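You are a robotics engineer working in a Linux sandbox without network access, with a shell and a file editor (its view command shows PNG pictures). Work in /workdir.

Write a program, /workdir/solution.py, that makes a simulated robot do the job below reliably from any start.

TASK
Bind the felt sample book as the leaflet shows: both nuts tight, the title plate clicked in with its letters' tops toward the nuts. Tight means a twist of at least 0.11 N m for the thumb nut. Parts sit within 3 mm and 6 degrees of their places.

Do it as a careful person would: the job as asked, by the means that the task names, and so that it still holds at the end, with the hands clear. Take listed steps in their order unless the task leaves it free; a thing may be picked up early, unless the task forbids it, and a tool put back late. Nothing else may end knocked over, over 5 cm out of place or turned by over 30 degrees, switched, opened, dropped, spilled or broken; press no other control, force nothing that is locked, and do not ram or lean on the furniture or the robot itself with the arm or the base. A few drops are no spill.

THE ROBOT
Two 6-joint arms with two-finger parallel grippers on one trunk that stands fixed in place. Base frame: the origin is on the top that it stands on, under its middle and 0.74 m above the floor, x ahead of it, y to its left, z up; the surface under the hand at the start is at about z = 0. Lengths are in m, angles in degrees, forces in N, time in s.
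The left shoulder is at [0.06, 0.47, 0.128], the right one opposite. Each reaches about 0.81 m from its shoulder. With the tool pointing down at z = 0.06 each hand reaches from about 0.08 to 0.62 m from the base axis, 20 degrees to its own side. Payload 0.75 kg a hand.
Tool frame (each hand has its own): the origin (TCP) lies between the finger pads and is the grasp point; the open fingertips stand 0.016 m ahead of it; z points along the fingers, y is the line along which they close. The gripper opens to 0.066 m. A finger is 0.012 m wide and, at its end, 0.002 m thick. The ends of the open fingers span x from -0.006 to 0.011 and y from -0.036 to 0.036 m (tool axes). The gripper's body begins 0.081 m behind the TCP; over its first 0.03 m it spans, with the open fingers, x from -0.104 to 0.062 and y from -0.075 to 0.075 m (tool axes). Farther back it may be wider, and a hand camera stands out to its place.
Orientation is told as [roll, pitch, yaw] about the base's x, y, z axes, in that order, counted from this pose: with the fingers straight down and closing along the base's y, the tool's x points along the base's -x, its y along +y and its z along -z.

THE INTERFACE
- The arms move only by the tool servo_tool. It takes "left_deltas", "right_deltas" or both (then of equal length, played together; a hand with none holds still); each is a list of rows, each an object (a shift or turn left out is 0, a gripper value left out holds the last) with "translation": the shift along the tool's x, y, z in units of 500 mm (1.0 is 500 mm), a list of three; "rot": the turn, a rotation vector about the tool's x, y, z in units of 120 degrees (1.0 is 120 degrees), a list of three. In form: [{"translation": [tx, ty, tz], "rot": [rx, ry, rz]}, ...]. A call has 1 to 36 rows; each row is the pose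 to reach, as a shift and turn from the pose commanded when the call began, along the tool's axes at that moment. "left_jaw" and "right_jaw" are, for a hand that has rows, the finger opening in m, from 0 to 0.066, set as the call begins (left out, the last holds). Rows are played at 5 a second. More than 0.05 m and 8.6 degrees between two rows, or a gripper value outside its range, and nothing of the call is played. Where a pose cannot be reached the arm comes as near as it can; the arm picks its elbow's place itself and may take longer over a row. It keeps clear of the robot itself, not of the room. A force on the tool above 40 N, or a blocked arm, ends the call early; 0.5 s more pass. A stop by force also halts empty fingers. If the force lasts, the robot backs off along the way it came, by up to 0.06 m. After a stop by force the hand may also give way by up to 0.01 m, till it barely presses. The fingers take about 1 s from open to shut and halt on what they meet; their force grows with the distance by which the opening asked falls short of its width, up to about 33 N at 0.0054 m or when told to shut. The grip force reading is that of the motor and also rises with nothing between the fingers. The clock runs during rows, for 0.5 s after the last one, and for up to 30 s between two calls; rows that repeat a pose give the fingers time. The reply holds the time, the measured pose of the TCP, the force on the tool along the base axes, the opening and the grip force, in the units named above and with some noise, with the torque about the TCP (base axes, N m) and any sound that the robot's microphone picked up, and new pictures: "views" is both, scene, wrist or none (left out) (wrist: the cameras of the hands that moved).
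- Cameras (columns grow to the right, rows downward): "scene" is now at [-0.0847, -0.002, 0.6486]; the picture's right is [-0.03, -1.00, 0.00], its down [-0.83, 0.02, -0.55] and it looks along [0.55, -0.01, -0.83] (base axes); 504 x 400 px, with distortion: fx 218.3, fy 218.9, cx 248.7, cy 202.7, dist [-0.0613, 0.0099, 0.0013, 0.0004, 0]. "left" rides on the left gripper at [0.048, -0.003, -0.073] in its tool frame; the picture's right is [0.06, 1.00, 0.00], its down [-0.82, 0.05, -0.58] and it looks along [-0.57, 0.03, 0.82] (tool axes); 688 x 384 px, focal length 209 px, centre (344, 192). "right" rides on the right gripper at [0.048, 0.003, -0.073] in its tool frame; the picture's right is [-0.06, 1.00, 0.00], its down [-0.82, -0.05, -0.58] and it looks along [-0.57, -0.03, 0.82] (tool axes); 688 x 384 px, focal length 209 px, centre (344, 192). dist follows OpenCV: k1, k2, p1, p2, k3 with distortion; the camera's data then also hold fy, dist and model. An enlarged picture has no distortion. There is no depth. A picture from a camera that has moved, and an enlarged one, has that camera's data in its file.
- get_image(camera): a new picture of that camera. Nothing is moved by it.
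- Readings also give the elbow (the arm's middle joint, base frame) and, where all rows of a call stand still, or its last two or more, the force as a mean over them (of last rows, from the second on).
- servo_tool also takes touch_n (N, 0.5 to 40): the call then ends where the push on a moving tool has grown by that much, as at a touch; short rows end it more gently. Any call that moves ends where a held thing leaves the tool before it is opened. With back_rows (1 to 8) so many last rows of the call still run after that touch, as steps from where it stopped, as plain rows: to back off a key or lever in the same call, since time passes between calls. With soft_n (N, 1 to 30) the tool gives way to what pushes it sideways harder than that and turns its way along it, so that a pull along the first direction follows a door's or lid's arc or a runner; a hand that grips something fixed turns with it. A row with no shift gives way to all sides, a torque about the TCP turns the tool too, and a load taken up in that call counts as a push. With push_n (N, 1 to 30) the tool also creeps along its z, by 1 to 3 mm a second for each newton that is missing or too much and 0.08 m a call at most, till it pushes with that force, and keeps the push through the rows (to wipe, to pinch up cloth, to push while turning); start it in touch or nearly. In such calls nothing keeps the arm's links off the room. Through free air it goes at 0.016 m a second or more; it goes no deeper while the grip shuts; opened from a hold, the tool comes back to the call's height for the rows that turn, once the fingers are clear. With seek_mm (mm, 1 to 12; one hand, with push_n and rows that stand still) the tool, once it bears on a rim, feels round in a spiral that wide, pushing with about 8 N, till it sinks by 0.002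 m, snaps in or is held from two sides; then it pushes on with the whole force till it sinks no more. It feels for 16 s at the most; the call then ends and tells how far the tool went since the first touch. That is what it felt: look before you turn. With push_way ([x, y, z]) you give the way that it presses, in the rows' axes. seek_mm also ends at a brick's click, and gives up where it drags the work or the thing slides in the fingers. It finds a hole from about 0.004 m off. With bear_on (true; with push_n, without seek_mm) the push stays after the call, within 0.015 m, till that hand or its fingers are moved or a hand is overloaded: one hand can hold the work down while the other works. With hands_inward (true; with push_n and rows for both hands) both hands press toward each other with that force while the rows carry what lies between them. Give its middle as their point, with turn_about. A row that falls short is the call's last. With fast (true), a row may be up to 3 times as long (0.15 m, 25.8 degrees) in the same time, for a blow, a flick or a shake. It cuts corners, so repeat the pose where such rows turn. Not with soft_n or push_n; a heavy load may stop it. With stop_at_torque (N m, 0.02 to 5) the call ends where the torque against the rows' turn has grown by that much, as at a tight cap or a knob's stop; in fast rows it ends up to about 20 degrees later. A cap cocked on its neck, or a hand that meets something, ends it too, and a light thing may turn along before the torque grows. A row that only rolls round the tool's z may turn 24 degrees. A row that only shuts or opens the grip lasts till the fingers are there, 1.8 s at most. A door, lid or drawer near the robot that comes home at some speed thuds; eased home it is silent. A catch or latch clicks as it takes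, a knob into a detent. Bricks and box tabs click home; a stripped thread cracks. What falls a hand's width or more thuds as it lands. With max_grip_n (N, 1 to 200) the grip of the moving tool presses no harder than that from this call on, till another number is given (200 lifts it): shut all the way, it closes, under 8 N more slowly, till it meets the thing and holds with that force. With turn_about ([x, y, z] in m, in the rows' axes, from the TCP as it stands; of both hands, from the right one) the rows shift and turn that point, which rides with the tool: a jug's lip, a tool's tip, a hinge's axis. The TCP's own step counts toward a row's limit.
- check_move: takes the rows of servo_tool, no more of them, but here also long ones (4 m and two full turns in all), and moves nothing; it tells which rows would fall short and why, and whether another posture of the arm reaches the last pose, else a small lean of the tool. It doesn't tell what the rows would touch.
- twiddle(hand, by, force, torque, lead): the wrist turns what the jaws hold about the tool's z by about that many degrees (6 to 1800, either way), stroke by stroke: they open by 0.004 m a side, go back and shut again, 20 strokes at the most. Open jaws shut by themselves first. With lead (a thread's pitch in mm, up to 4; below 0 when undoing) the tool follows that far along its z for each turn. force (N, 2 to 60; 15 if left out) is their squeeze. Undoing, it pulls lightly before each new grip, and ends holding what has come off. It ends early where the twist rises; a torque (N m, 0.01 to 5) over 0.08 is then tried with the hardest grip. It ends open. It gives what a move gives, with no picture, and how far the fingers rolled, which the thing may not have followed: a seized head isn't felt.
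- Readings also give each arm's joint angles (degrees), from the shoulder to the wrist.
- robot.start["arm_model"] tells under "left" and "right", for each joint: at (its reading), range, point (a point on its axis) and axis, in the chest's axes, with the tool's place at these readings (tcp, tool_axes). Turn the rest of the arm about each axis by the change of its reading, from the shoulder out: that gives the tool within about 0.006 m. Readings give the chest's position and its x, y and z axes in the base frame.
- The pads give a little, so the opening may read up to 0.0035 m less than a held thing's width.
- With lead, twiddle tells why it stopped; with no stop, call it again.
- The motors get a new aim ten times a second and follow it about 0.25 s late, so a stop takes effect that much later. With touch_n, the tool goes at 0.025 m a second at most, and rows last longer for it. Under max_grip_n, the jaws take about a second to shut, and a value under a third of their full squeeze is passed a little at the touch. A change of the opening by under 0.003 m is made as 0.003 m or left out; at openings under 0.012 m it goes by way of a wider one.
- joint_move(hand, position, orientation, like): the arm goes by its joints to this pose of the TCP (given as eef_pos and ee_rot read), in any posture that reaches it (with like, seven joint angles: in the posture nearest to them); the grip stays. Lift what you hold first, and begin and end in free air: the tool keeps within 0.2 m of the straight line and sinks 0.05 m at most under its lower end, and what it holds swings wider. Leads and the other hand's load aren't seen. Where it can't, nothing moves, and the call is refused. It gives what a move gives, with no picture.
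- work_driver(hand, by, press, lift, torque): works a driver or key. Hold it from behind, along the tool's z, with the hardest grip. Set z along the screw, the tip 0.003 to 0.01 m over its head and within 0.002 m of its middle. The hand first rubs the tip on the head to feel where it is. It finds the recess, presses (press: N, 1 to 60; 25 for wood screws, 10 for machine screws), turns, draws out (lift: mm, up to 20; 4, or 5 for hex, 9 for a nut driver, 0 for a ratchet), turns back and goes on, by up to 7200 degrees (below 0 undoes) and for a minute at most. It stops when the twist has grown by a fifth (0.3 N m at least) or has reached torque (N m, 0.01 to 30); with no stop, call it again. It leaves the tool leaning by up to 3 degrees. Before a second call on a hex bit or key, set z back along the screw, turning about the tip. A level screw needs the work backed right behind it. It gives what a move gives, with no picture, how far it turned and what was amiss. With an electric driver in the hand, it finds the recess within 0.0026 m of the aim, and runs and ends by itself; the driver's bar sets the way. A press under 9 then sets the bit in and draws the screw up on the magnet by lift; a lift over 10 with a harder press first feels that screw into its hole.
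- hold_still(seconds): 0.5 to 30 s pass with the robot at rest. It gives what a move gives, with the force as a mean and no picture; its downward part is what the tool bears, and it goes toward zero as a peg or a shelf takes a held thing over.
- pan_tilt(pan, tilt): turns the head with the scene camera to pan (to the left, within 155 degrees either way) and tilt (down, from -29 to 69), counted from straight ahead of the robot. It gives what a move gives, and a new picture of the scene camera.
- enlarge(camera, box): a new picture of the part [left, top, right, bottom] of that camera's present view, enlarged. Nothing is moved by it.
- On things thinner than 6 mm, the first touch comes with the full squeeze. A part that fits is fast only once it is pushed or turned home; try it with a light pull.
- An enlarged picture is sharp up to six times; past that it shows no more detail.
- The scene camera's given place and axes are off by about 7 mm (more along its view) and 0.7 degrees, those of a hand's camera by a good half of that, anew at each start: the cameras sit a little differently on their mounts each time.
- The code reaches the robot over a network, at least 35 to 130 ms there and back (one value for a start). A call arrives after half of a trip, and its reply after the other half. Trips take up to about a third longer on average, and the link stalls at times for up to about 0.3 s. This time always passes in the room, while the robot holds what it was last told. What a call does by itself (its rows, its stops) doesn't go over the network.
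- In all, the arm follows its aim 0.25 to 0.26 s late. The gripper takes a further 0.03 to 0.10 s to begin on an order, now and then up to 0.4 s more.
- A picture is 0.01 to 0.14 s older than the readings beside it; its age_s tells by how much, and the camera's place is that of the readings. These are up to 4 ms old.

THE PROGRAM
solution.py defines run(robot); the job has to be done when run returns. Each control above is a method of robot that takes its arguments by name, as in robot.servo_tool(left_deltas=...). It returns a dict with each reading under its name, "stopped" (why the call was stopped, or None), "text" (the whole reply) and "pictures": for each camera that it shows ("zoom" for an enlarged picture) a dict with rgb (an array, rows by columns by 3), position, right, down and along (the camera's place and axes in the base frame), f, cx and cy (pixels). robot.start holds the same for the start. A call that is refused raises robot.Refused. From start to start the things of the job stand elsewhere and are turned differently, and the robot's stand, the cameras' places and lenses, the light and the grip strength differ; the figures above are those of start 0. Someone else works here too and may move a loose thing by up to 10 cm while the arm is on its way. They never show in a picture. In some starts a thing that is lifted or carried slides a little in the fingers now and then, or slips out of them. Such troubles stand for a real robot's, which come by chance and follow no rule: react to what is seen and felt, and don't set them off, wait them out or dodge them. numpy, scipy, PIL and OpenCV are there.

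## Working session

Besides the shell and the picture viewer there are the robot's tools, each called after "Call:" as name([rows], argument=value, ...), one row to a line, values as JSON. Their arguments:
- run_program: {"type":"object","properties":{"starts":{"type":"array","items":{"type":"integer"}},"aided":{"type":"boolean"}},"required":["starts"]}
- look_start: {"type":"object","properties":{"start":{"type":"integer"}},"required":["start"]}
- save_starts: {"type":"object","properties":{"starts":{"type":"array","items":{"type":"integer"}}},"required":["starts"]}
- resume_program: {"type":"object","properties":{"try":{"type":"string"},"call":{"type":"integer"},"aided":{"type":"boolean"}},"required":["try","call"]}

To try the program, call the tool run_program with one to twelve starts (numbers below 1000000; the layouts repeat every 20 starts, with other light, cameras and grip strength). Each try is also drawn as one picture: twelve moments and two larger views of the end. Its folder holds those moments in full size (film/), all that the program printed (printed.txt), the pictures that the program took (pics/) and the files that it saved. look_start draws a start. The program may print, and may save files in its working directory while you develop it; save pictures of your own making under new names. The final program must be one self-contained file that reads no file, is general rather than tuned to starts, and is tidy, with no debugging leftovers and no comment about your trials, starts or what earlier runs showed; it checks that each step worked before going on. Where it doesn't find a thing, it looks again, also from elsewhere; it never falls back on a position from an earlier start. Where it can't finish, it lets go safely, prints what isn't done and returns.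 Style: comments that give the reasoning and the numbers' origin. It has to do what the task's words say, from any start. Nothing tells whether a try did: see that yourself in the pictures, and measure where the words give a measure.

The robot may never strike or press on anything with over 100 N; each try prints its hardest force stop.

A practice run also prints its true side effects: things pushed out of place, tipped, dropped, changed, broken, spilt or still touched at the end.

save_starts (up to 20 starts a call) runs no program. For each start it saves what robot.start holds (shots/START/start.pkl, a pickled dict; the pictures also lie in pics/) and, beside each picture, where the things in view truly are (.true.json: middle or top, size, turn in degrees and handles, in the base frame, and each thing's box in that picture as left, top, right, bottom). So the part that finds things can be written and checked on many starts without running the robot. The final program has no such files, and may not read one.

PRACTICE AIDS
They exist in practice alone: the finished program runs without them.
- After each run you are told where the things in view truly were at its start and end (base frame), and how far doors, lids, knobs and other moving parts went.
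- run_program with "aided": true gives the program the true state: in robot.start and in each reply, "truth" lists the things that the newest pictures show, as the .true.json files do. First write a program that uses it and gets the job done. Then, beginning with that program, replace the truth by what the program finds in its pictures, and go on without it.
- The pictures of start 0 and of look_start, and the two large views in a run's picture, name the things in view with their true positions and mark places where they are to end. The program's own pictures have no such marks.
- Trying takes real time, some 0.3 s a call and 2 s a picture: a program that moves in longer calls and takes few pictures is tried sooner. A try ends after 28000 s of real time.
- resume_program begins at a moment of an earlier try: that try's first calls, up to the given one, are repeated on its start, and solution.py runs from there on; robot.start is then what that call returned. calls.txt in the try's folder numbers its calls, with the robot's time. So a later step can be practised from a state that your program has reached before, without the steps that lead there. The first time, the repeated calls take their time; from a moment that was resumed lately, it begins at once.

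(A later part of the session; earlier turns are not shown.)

View /workdir/pics/m.png

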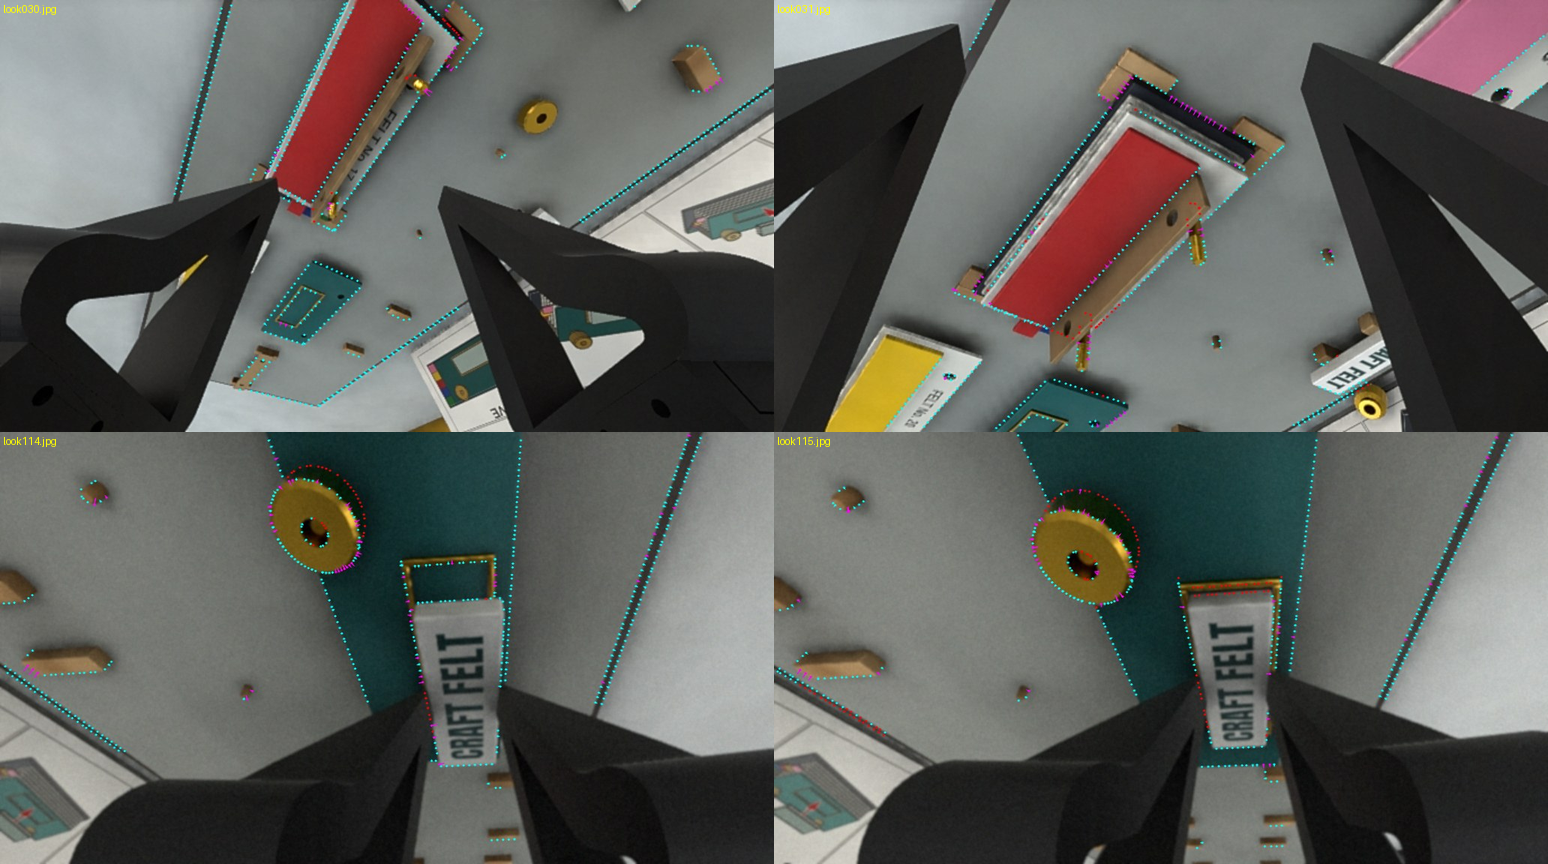

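```bash
cd /workdir && wc -l src/*.py && cat build.sh && cat src/a_vision.py
```

```text
  530 src/a_vision.py
  178 src/b_kit.py
  273 src/c_arm.py
  606 src/d_job.py
 1587 total
#!/bin/bash
cd /workdir
cat src/a_vision.py src/b_kit.py src/c_arm.py src/d_job.py > solution.py
if [ "$1" != final ]; then cat tools/tail.py $1 >> solution.py; fi
python -m py_compile solution.py
from contextlib import suppress
from itertools import product

import cv2
import numpy as np
from scipy.linalg import block_diag
from scipy.ndimage import gaussian_filter1d
from scipy.spatial import ConvexHull
from scipy.spatial.transform import Rotation

MM = 0.001
DEG = np.pi / 180
UP = np.array([0.0, 0.0, 1.0])
CAMERA = "camera"
WALL = 0.7


# ---------------------------------------------------------------- poses

def pose(rot=None, at=(0, 0, 0)):
    T = np.eye(4)
    if rot is not None:
        T[:3, :3] = rot
    T[:3, 3] = at
    return T


def turn(vector):
    return Rotation.from_rotvec(vector).as_matrix()


def turn_vector(rot):
    return Rotation.from_matrix(rot).as_rotvec()


def inverse(T):
    return pose(T[:3, :3].T, -T[:3, :3].T @ T[:3, 3])


def apply(T, points):
    return np.asarray(points) @ T[:3, :3].T + T[:3, 3]


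def unit(v):
    return v / np.maximum(np.linalg.norm(v, axis=-1, keepdims=True), 1e-12)


def nudged(T, step):
    """T shifted by step[:3] and turned by step[3:] about its own origin (outer axes)."""
    return pose(turn(step[3:]) @ T[:3, :3], T[:3, 3] + step[:3])


def gap(goal, now):
    """The step for which nudged(now, step) is goal."""
    return np.r_[goal[:3, 3] - now[:3, 3], turn_vector(goal[:3, :3] @ now[:3, :3].T)]


# ---------------------------------------------------------------- shapes

class Solid:
    """A convex piece of one colour, in mm; colour None only hides what is behind it.

    A flat piece may have upright holes, each given as (x, y, radius).
    """

    def __init__(self, corners, colour, edges=True, holes=()):
        self.corners = np.array(corners, float) * MM
        self.colour = None if colour is None else np.array(colour, float)
        self.holes = np.array(holes, float) * MM
        hull = ConvexHull(self.corners)
        self.planes, face = np.unique(hull.equations.round(7), axis=0, return_inverse=True)
        face = face.ravel()
        found = []  # each edge: its two corners and the two faces that meet in it
        for i, (triangle, neighbours) in enumerate(zip(hull.simplices, hull.neighbors)):
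            for k, j in enumerate(neighbours):
                if edges and colour is not None and face[i] < face[j]:
                    found.append([*np.delete(triangle, k), face[i], face[j]])
        faces = self.planes[:, 2].argmin(), self.planes[:, 2].argmax()
        for x, y, radius in self.holes:
            for z in (self.corners[:, 2].min(), self.corners[:, 2].max()):
                found += [[len(self.corners) + k, len(self.corners) + (k + 1) % 24, *faces] for k in range(24)]
                self.corners = np.vstack([self.corners, ring(x, y, z, radius, 24)])
        self.edges = np.array(found, int).reshape(-1, 4)


def ring(x, y, z, radius, sides):
    angles = np.arange(sides) * 2 * np.pi / sides
    return np.c_[x + radius * np.cos(angles), y + radius * np.sin(angles), np.full(sides, z)]


def box(xs, ys, zs, colour, **more):
    return Solid([(x, y, z) for x in xs for y in ys for z in zs], colour, **more)


def drum(x, y, profile, colour, sides=16, **more):
    """An upright round piece; profile lists (radius, height)."""
    return Solid(np.vstack([ring(x, y, z, r, sides) for r, z in profile]), colour, **more)


def spread_of(shift, turning):
    """Covariance of a step, from standard deviations in mm and degrees (one each, or three)."""
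    return np.diag(np.r_[np.broadcast_to(shift, 3) * MM, np.broadcast_to(turning, 3) * DEG] ** 2)


def turned_spread(spread, rot):
    both = block_diag(rot, rot)
    return both @ spread @ both.T


def at_least(spread, least):
    """The spread, widened wherever it is narrower than a diagonal one."""
    scale = np.sqrt(np.outer(np.diag(least), np.diag(least)))
    values, vectors = np.linalg.eigh(spread / scale)
    return (vectors * np.maximum(values, 1)) @ vectors.T * scale


class Thing:
    """Solids at a pose T that is known within `spread`.

    A thing that rides on another, or on the CAMERA, goes with it, and its spread counts from there.
    """

    def __init__(self, name, solids, T, spread=None, rides=None):
        self.name, self.solids, self.T, self.spread, self.rides = name, solids, T, spread, rides

    def shape(self):
        return np.vstack([solid.corners for solid in self.solids])

    def corners(self):
        return apply(self.T, self.shape())


# ---------------------------------------------------------------- pictures

OPPONENTS = np.array([[1, -1, 0], [0.55, 0.55, -1.1]], np.float32)


def tones(rgb):
    """Log brightness and two hue ratios. A shadow changes the first and leaves the others."""
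    light = rgb.mean(-1, keepdims=True) + 20
    return np.concatenate([np.log(light), rgb @ OPPONENTS.T / light], -1)


def contrasts(profiles):
    """The steps in brightness and hue along colour profiles, relative to each one's mean brightness."""
    steps = np.diff(profiles, axis=1) / (profiles.mean((1, 2), keepdims=True) + 20)
    return np.concatenate([steps.mean(-1, keepdims=True), steps @ OPPONENTS.T], -1)


class View:
    """A picture, its lens, and T, where the camera is believed to be (x right, y down)."""

    def __init__(self, picture, T):
        rgb = np.ascontiguousarray(picture["rgb"])
        self.f, self.centre = picture["f"], np.array([picture["cx"], picture["cy"]]) - 0.5
        if "dist" in picture:
            K = np.array([[self.f, 0, self.centre[0]], [0, picture["fy"], self.centre[1]], [0, 0, 1]])
            plain = np.array([[self.f, 0, self.centre[0]], [0, self.f, self.centre[1]], [0, 0, 1]])
            rgb = cv2.undistort(rgb, K, np.array(picture["dist"], float), None, plain)
        self.rgb, self.T = rgb.astype(np.float32), T
        self.size = np.array(rgb.shape[1::-1])
        self.blurred = {}

    def smooth(self, scale):
        if scale not in self.blurred:
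            self.blurred[scale] = cv2.GaussianBlur(self.rgb, (0, 0), 0.7 * scale)
        return self.blurred[scale]

    def project(self, points):
        local = apply(inverse(self.T), points)
        return local[..., :2] / np.maximum(local[..., 2:], 1e-6) * self.f + self.centre

    def rays(self, pixels):
        flat = (np.asarray(pixels, float) - self.centre) / self.f
        return np.concatenate([flat, np.ones_like(flat[..., :1])], -1) @ self.T[:3, :3].T

    def on_level(self, pixels, z):
        rays = self.rays(pixels)
        return self.T[:3, 3] + rays * (z - self.T[2, 3]) / rays[..., 2:]

    def blur(self, thing):
        """By how many pixels a thing's edges may be off."""
        size = np.linalg.norm(thing.corners() - thing.T[:3, 3], axis=1).mean()
        variance = np.linalg.eigvalsh(thing.spread[:3, :3] + thing.spread[3:, 3:] * size ** 2)[-1]
        return self.f * np.sqrt(variance) / np.linalg.norm(thing.T[:3, 3] - self.T[:3, 3])

    def holds(self, pixels, margin=0):
        return np.all((pixels >= margin) & (pixels <= self.size - 1 - margin), axis=-1)


def camera_pose(picture):
    axes = np.column_stack([picture["right"], picture["down"], picture["along"]])
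    return pose(Rotation.from_matrix(axes).as_matrix(), picture["position"])


def sample(image, pixels):
    flat = np.asarray(pixels, np.float32).reshape(-1, 2)
    rows = -(-len(flat) // 1000)
    padded = np.zeros((rows * 1000, 2), np.float32)
    padded[:len(flat)] = flat
    out = cv2.remap(image, padded.reshape(rows, 1000, 2), None, cv2.INTER_LINEAR,
                    borderMode=cv2.BORDER_REPLICATE)
    return out.reshape(rows * 1000, -1)[:len(flat)].reshape(*np.shape(pixels)[:-1], -1)


def render(view, things, pixels):
    """Colour, depth and index of the thing that the model shows at these pixels.

    The colour is NaN where it is unknown: on the robot and beyond the model.
    """
    shape = pixels.shape[:-1]
    pixels = pixels.reshape(-1, 2)
    rays = view.rays(pixels)
    depth = np.full(len(rays), np.inf)
    colour = np.full((len(rays), 3), np.nan)
    owner = np.full(len(rays), -1)
    u, v = pixels.T.copy()
    for index, thing in enumerate(things):
        to_camera = inverse(view.T) @ thing.T
        eye = apply(inverse(thing.T), view.T[:3, 3])
        for solid in thing.solids:
            local = apply(to_camera, solid.corners)
            if local[:, 2].max() < 0.005:
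                continue
            flat = local[:, :2] / np.maximum(local[:, 2:], 1e-4) * view.f + view.centre
            low, high = flat.min(0), flat.max(0)
            near = np.flatnonzero((u >= low[0]) & (u <= high[0]) & (v >= low[1]) & (v <= high[1]))
            if not len(near):
                continue
            normals = solid.planes[:, :3] @ thing.T[:3, :3].T
            slope = rays[near] @ normals.T
            with np.errstate(divide="ignore", invalid="ignore"):
                t = -(solid.planes[:, :3] @ eye + solid.planes[:, 3]) / slope
            entries = np.where(slope < 0, t, -np.inf)
            face = entries.argmax(1)
            enter = entries.max(1)
            leave = np.where(slope > 0, t, np.inf).min(1)
            hit = (enter < leave) & (enter > 0) & (enter < depth[near])
            # Light comes from above: upright faces show about two thirds as bright.
            shade = 0.65 + 0.35 * np.clip(normals[face, 2], 0, 1)
            for x, y, radius in solid.holes:
                way = (rays[near] @ thing.T[:3, :3])[:, :2]
                enters, leaves = (np.linalg.norm(eye[:2] + way * d[:, None] - [x, y], axis=1) < radius
                                  for d in (enter, leave))
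                hit &= ~(enters & leaves)
                shade[enters], enter[enters] = WALL, leave[enters]
            near = near[hit]
            depth[near], owner[near] = enter[hit], index
            colour[near] = np.nan if solid.colour is None else shade[hit, None] * solid.colour
    return colour.reshape(*shape, 3), depth.reshape(shape), owner.reshape(shape)


def outline(view, thing, spacing):
    """Points on the outlines of a thing's solids, their edges' directions (its own axes), and weights."""
    eye = apply(inverse(thing.T), view.T[:3, 3])
    starts, ends, tags = [], [], []
    for number, solid in enumerate(thing.solids):
        facing = solid.planes[:, :3] @ eye + solid.planes[:, 3] > 0
        edges = solid.edges[facing[solid.edges[:, 2]] != facing[solid.edges[:, 3]]]
        starts.append(solid.corners[edges[:, 0]])
        ends.append(solid.corners[edges[:, 1]])
        tags.append(np.c_[np.full(len(edges), number), edges[:, :2]])
    starts, ends, tags = np.concatenate(starts), np.concatenate(ends), np.concatenate(tags)
    # Cut every edge into 1 mm bits, then keep one bit for each `spacing` pixels.
    counts = np.ceil(np.linalg.norm(ends - starts, axis=1) / MM).astype(int)
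    edge = np.repeat(np.arange(len(counts)), counts)
    share = (np.arange(len(edge)) - np.repeat(np.cumsum(counts) - counts, counts) + 0.5) / counts[edge]
    bit = (ends - starts)[edge] / counts[edge, None]
    points = starts[edge] + share[:, None] * (ends - starts)[edge]
    pixels = view.project(apply(thing.T, points))
    length = np.linalg.norm(view.project(apply(thing.T, points + bit)) - pixels, axis=1)
    length = np.where(view.holds(pixels, 2), np.minimum(length, spacing), 0)
    keep = np.diff(np.floor(np.cumsum(length) / spacing), prepend=0) > 0
    return points[keep], unit(bit[keep]), np.c_[tags[edge], share][keep]


class Edges:
    """The model's edges, looked for in a picture.

    Across each edge the model's colour profile is slid along the picture's, so that
    neighbouring edges and side faces are allowed for. Steps are scale / 2 pixels, and
    score holds the correlation for up to reach * scale pixels either way.
    """

    def __init__(self, view, things, wanted, scale, reach):
        self.view, self.step, self.slide = view, scale / 2, int(2 * reach)
        parts = [(things[i].T, i, *outline(view, things[i], 3.5 + 1.5 * scale)) for i in wanted]
        index = np.concatenate([np.full(len(p), i) for _, i, p, _, _ in parts])
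        tags = np.concatenate([p for _, _, _, _, p in parts])
        world = np.concatenate([apply(T, p) for T, _, p, _, _ in parts])
        ahead = np.concatenate([apply(T, p + d * 1e-4) for T, _, p, d, _ in parts])
        pixels = view.project(world)
        tangent = unit(view.project(ahead) - pixels)
        normal = tangent[:, ::-1] * [1, -1]

        def across(steps, sideways=0.0):
            return (pixels + sideways * tangent)[:, None] + steps[:, None] * normal[:, None]

        half = 8
        steps = (np.arange(-half, half) + 0.5) * self.step
        # The two profiles beside a point differ at corners, where an edge has no one normal.
        colour = render(view, things, np.stack([across(steps, -1.2), across(steps, 1.2)]))[0]
        depth = render(view, things, across(np.array([-0.02, 0.02])))[1].min(1)
        model = tones(colour.mean(0))
        jump = model[:, half] - model[:, half - 1]
        use = (np.isfinite(model).all((1, 2)) & view.holds(across(steps[[0, -1]])).all(1)
               & (depth > apply(inverse(view.T), world)[:, 2] - 0.7 * MM)
               & (np.abs(colour[0] - colour[1]).max(2).mean(1) < 6)
               & (np.linalg.norm(jump, axis=1) > 0.12))
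        pixels, tangent, normal, jump = pixels[use], tangent[use], normal[use], jump[use]
        self.index, self.points, self.tags = index[use], world[use], tags[use]
        self.pixels, self.normal = pixels, normal
        self.score = np.zeros((len(pixels), 2 * self.slide + 1))
        if not len(pixels):
            return
        # Where the hue changes, brightness gets little say, as shadows lie beside most parts.
        say = np.ones_like(jump)[:, None]
        say[:, 0, 0] = np.clip(1.1 - 3 * np.linalg.norm(jump[:, 1:], axis=1), 0.3, 1)
        model = contrasts(gaussian_filter1d(colour.mean(0)[use], 1.9, axis=1, mode="nearest")) * say
        steps = (np.arange(-half - self.slide, half + self.slide) + 0.5) * self.step
        seen = np.mean([sample(view.smooth(scale), across(steps, s)) for s in (-1.5, 0, 1.5)], axis=0)
        window = np.hanning(2 * half + 1)[1:-1]
        seen = np.lib.stride_tricks.sliding_window_view(contrasts(seen) * say, len(window), axis=1)
        power = np.einsum("nwc,nwc,w->n", model, model, window)[:, None]
        # The added power keeps faint grain from correlating as well as a real edge.
        self.score = np.einsum("nscw,nwc,w->ns", seen, model, window) / np.sqrt(
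            power * (np.einsum("nscw,nscw,w->ns", seen, seen, window) + 0.04 * power))

    def slopes(self, about):
        """How far each edge moves across itself (pixels) for a step of its thing about a point."""
        local = apply(inverse(self.view.T), self.points)
        flat = local[:, :2] / local[:, 2:]
        shift = np.c_[self.normal, -np.sum(self.normal * flat, axis=1)] * self.view.f / local[:, 2:]
        shift = shift @ self.view.T[:3, :3].T
        return np.c_[shift, np.cross(self.points - about, shift)]

    def vote(self, slopes, mean, spread):
        """The step, from a normal prior, that most edges agree with (cross-entropy search)."""
        random = np.random.default_rng(0)
        gain = np.pad(np.clip(self.score - 0.5, 0, None), ((0, 0), (1, 1)))
        rows = np.arange(len(gain))
        stiffness = np.linalg.inv(spread)
        best, cloud = mean[None], spread
        for count in (1500, 500, 500, 300, 300, 300):
            tries = best[random.integers(len(best), size=count)]
            tries = np.vstack([best, tries + random.standard_normal((count, 6)) @ np.linalg.cholesky(cloud).T])
            columns = np.rint(tries @ slopes.T / self.step).astype(int) + self.slide + 1
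            worth = gain[rows, columns.clip(0, gain.shape[1] - 1)].sum(1)
            worth -= 0.5 * np.einsum("ni,ij,nj->n", tries - mean, stiffness, tries - mean)
            best = tries[np.argsort(-worth)[:25]]
            cloud = 0.4 * np.cov(best.T) + 0.1 * cloud
        return best[0]

    def peaks(self, expected):
        """Each edge's offset (pixels) and correlation at its best peak near the expected offset."""
        offsets = np.arange(-self.slide, self.slide + 1) * self.step
        near = self.score - ((offsets - expected[:, None]) / (12 * self.step)) ** 2
        inner = self.score[:, 1:-1]
        summit = (inner >= self.score[:, :-2]) & (inner >= self.score[:, 2:])
        best = np.where(summit, near[:, 1:-1], -9).argmax(1) + 1
        rows = np.arange(len(best))
        before, peak, after = (self.score[rows, best + k] for k in (-1, 0, 1))
        fine = np.clip(0.5 * (after - before) / np.maximum(2 * peak - before - after, 1e-6), -1, 1)
        return offsets[best] + fine * self.step, np.where(summit[rows, best - 1], peak, 0)


def fit(view, things, free, levels, camera=None, marks=()):
    """Move the free things, and the camera if its spread is given, onto the picture's edges.

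    marks are things that stay put and tell where the camera is. levels lists (scale, reach)
    from coarse to fine. Returns the last edges, with how well each was met, and the
    covariance that is left (the camera's block first).
    """
    blocks = ([] if camera is None else [view]) + free
    stiffness = np.linalg.inv(block_diag(*[camera if b is view else b.spread for b in blocks]))
    believed = [b.T.copy() for b in blocks]
    riders = [[t for t in things if t.rides == (CAMERA if b is view else b)] for b in blocks]
    # A step of the camera moves all that does not ride on it, the other way.
    sways = np.array([[(t is b or t in own) - (b is view) for t in things] for b, own in zip(blocks, riders)])
    wanted = [i for i, t in enumerate(things) if t in free or t in marks or t.rides in free and t.spread is not None]
    for scale, reach in levels:
        edges = Edges(view, things, wanted, scale, reach)
        slopes = np.hstack([edges.slopes(b.T[:3, 3]) * sway[edges.index, None] for b, sway in zip(blocks, sways)])
        mean = np.concatenate([gap(T, b.T) for T, b in zip(believed, blocks)])
        wide = len(blocks) == 1 and reach > 4
        step = edges.vote(slopes, mean, np.linalg.inv(stiffness)) if wide else 0 * mean
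        for k in range(8):
            if k % 3 == 0:
                offsets, peak = edges.peaks(slopes @ step)
            miss = offsets - slopes @ step
            noise = scale * max(0.4, 0.7 ** k * reach / 4)
            # Neighbouring points share their errors, so four of them count as one.
            weight = np.clip((peak - 0.55) / 0.25, 0, 1) / (1 + (miss / noise / 2) ** 2) ** 2 / noise ** 2 / 4
            information = slopes.T @ (slopes * weight[:, None]) + stiffness
            step = np.linalg.solve(information, slopes.T @ (weight * offsets) + stiffness @ mean)
        before = [b.T for b in blocks]
        for b, own in zip(blocks, step.reshape(-1, 6)):
            b.T = nudged(b.T, own)
        for b, T, own in zip(blocks, before, riders):
            carry = b.T @ inverse(T)
            believed = [carry @ was if other in own else was for was, other in zip(believed, blocks)]
            for thing in own:
                thing.T = carry @ thing.T
    edges.miss, edges.peak, edges.offsets = offsets - slopes @ step, peak, offsets
    edges.met = (peak > 0.7) & (np.abs(edges.miss) < 1.2 * scale)
    return edges, np.linalg.inv(information)


def coarse_levels(blur):
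    """The levels that catch edges lying off by a standard deviation of `blur` pixels."""
    scale = np.clip(blur / 4, 1, 6)
    return [] if blur < 2 else [(scale, 10)] + [(scale / 2, 4)] * int(scale > 2)


def level_pose(at, yaw=0.0):
    return pose(turn(UP * yaw), at)


def from_above(centre, pixel, side):
    """An empty, square view straight down on a point from far up, x to the right."""
    return View({"rgb": np.zeros((side, side, 3)), "f": 5 / pixel, "cx": side / 2, "cy": side / 2},
                pose(np.diag([1.0, -1.0, -1.0]), centre + 5 * UP))


def all_pixels(view):
    return np.stack(np.meshgrid(*map(np.arange, view.size)), -1).astype(float)


def unlike(seen, colour):
    """How badly tones match a colour, up to 9. Brightness counts least, as shadows change it."""
    return np.minimum(np.sum(((seen - tones(colour)) / [0.35, 0.13, 0.2]) ** 2, axis=-1), 9)


def true_tones(view, things, pixels):
    """The picture's tones at these pixels, with its exposure and colour cast taken out."""
    grid = all_pixels(view)[::8, ::8]
    ratio = render(view, things, grid)[0] / (sample(view.rgb, grid) + 1)
    known = np.isfinite(ratio[..., 0])
    return tones((sample(view.rgb, pixels) + 1) * (np.median(ratio[known], axis=0) if known.any() else 1))


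def presence(view, things, thing):
    """The share of a thing's visible face that looks more like it than like what lies behind it."""
    flat = view.project(thing.corners())
    pixels = np.stack(np.meshgrid(*np.linspace(flat.min(0), flat.max(0), 60).T), -1).reshape(-1, 2)
    pixels = pixels[view.holds(pixels)]
    own, _, owner = render(view, things, pixels)
    behind = render(view, [t for t in things if t is not thing], pixels)[0]
    telling = (owner == things.index(thing)) & (unlike(tones(own), behind) > 2)
    if telling.sum() < 30:
        return 0.0
    seen = true_tones(view, things, pixels[telling])
    return np.mean(unlike(seen, own[telling]) < unlike(seen, behind[telling]))


def dark_shift(view, points, span):
    """The shift, up to span each way, that lays these points nearest to the outline of what is dark."""
    dark = cv2.threshold(view.smooth(1).mean(-1).astype(np.uint8), 0, 1, cv2.THRESH_OTSU)[1]
    distance = sum(cv2.distanceTransform(side, cv2.DIST_L2, 3) for side in (dark, 1 - dark))
    shifts = np.stack(np.meshgrid(*[np.linspace(-span, span, 25)] * 3), -1).reshape(-1, 1, 3)
    return shifts[sample(distance, view.project(points + shifts)).mean((1, 2)).argmin(), 0]


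def likely_places(view, others, part, near, allowed):
    """Where the part, laid flat, would explain the picture better than the other things do.

    Gives up to three (point that its middle is seen against, yaw), the best first.
    """
    pixel = 1.5 * MM
    ground = from_above(near, pixel, 340)
    points = ground.on_level(all_pixels(ground), near[2])
    pixels = view.project(points)
    expected = render(view, others, pixels)[0]
    usable = view.holds(pixels) & np.isfinite(expected[..., 0]) & allowed(points)
    seen = true_tones(view, others, pixels)
    misfit = np.nan_to_num(unlike(seen, expected))
    sketch = from_above(part.middle, pixel, 101)
    pattern = render(sketch, [Thing("", part.solids, np.eye(4))], all_pixels(sketch))[0]
    colours = np.unique([solid.colour for solid in part.solids], axis=0)
    gains = [((misfit - unlike(seen, colour)) * usable).astype(np.float32) for colour in colours]
    masks = [np.isclose(pattern, colour, atol=1).all(-1).astype(np.float32) for colour in colours]
    yaws = np.arange(0, 360, part.yaw_step)
    scores = np.array([sum(cv2.filter2D(gain, -1, cv2.warpAffine(mask, turning, mask.shape))
                           for gain, mask in zip(gains, masks))
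                       for turning in (cv2.getRotationMatrix2D(tuple(sketch.centre), yaw, 1) for yaw in yaws.tolist())])
    best, found = scores.max(0) / np.sum(masks) * allowed(points), []
    while len(found) < 3 and best.max() > 1.2:
        row, column = np.unravel_index(best.argmax(), best.shape)
        found.append((points[row, column], yaws[scores[:, row, column].argmax()] * DEG, best.max()))
        best[np.linalg.norm(points - points[row, column], axis=-1) < 0.8 * part.width] = 0
    return found


def ways_to_lie(view, others, part, place, yaw):
    """The poses in which the part could rest where it is seen, each as (worth, pose, spread)."""
    own = part.shape() - part.middle
    xs, ys, _ = np.linspace(own.min(0), own.max(0), 30).T
    footprint = view.project(place + np.array([(x, y, 0) for x in xs for y in ys]) @ turn(UP * yaw).T)
    behind = view.T[2, 3] + view.rays(footprint)[:, 2] * render(view, others, footprint)[1]
    # It rests on the lowest or the highest of what is under it; a rail takes up a twentieth of a page.
    floors = np.unique(np.percentile(np.clip(behind, 0, 0.05), [10, 96], method="nearest").round(3))
    ways = []
    for (worth, tilt, spread), heading, floor in product(part.postures, part.look_alike, floors):
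        rot = turn(UP * (yaw + heading)) @ turn(tilt)
        at = view.on_level(view.project(place), floor - (own @ rot[2]).min())
        ways.append((worth, pose(rot, at - rot @ part.middle), spread))
    return ways


def weigh(view, others, part, ways):
    """Fit each way to a picture. Edges that are met add to its worth and missed ones take from it."""
    weighed = []
    for worth, T, spread in ways:
        trial = Thing(part.name, part.solids, T, spread)
        edges, after = fit(view, others + [trial], [trial], coarse_levels(view.blur(trial)) + [(1.5, 3), (1, 3)])
        # The next picture's camera is itself a little off.
        weighed.append((worth + 2 * edges.met.sum() - len(edges.met), trial.T,
                        np.diag(np.minimum(np.diag(spread), np.diag(after + spread_of(1, 2))))))
    weighed.sort(key=lambda way: -way[0])
    return [way for way in weighed if way[0] > weighed[0][0] - 25]


def clearance(one, other):
    """A lower bound for the distance between two things, from their solids' face planes."""
    def gaps(thing, facing):
        corners = apply(inverse(thing.T) @ facing.T, facing.shape())
        firsts = np.cumsum([0] + [len(solid.corners) for solid in facing.solids[:-1]])
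        return np.array([np.minimum.reduceat(corners @ solid.planes[:, :3].T + solid.planes[:, 3], firsts).max(1)
                         for solid in thing.solids])
    return np.maximum(gaps(one, other), gaps(other, one).T).min()
```

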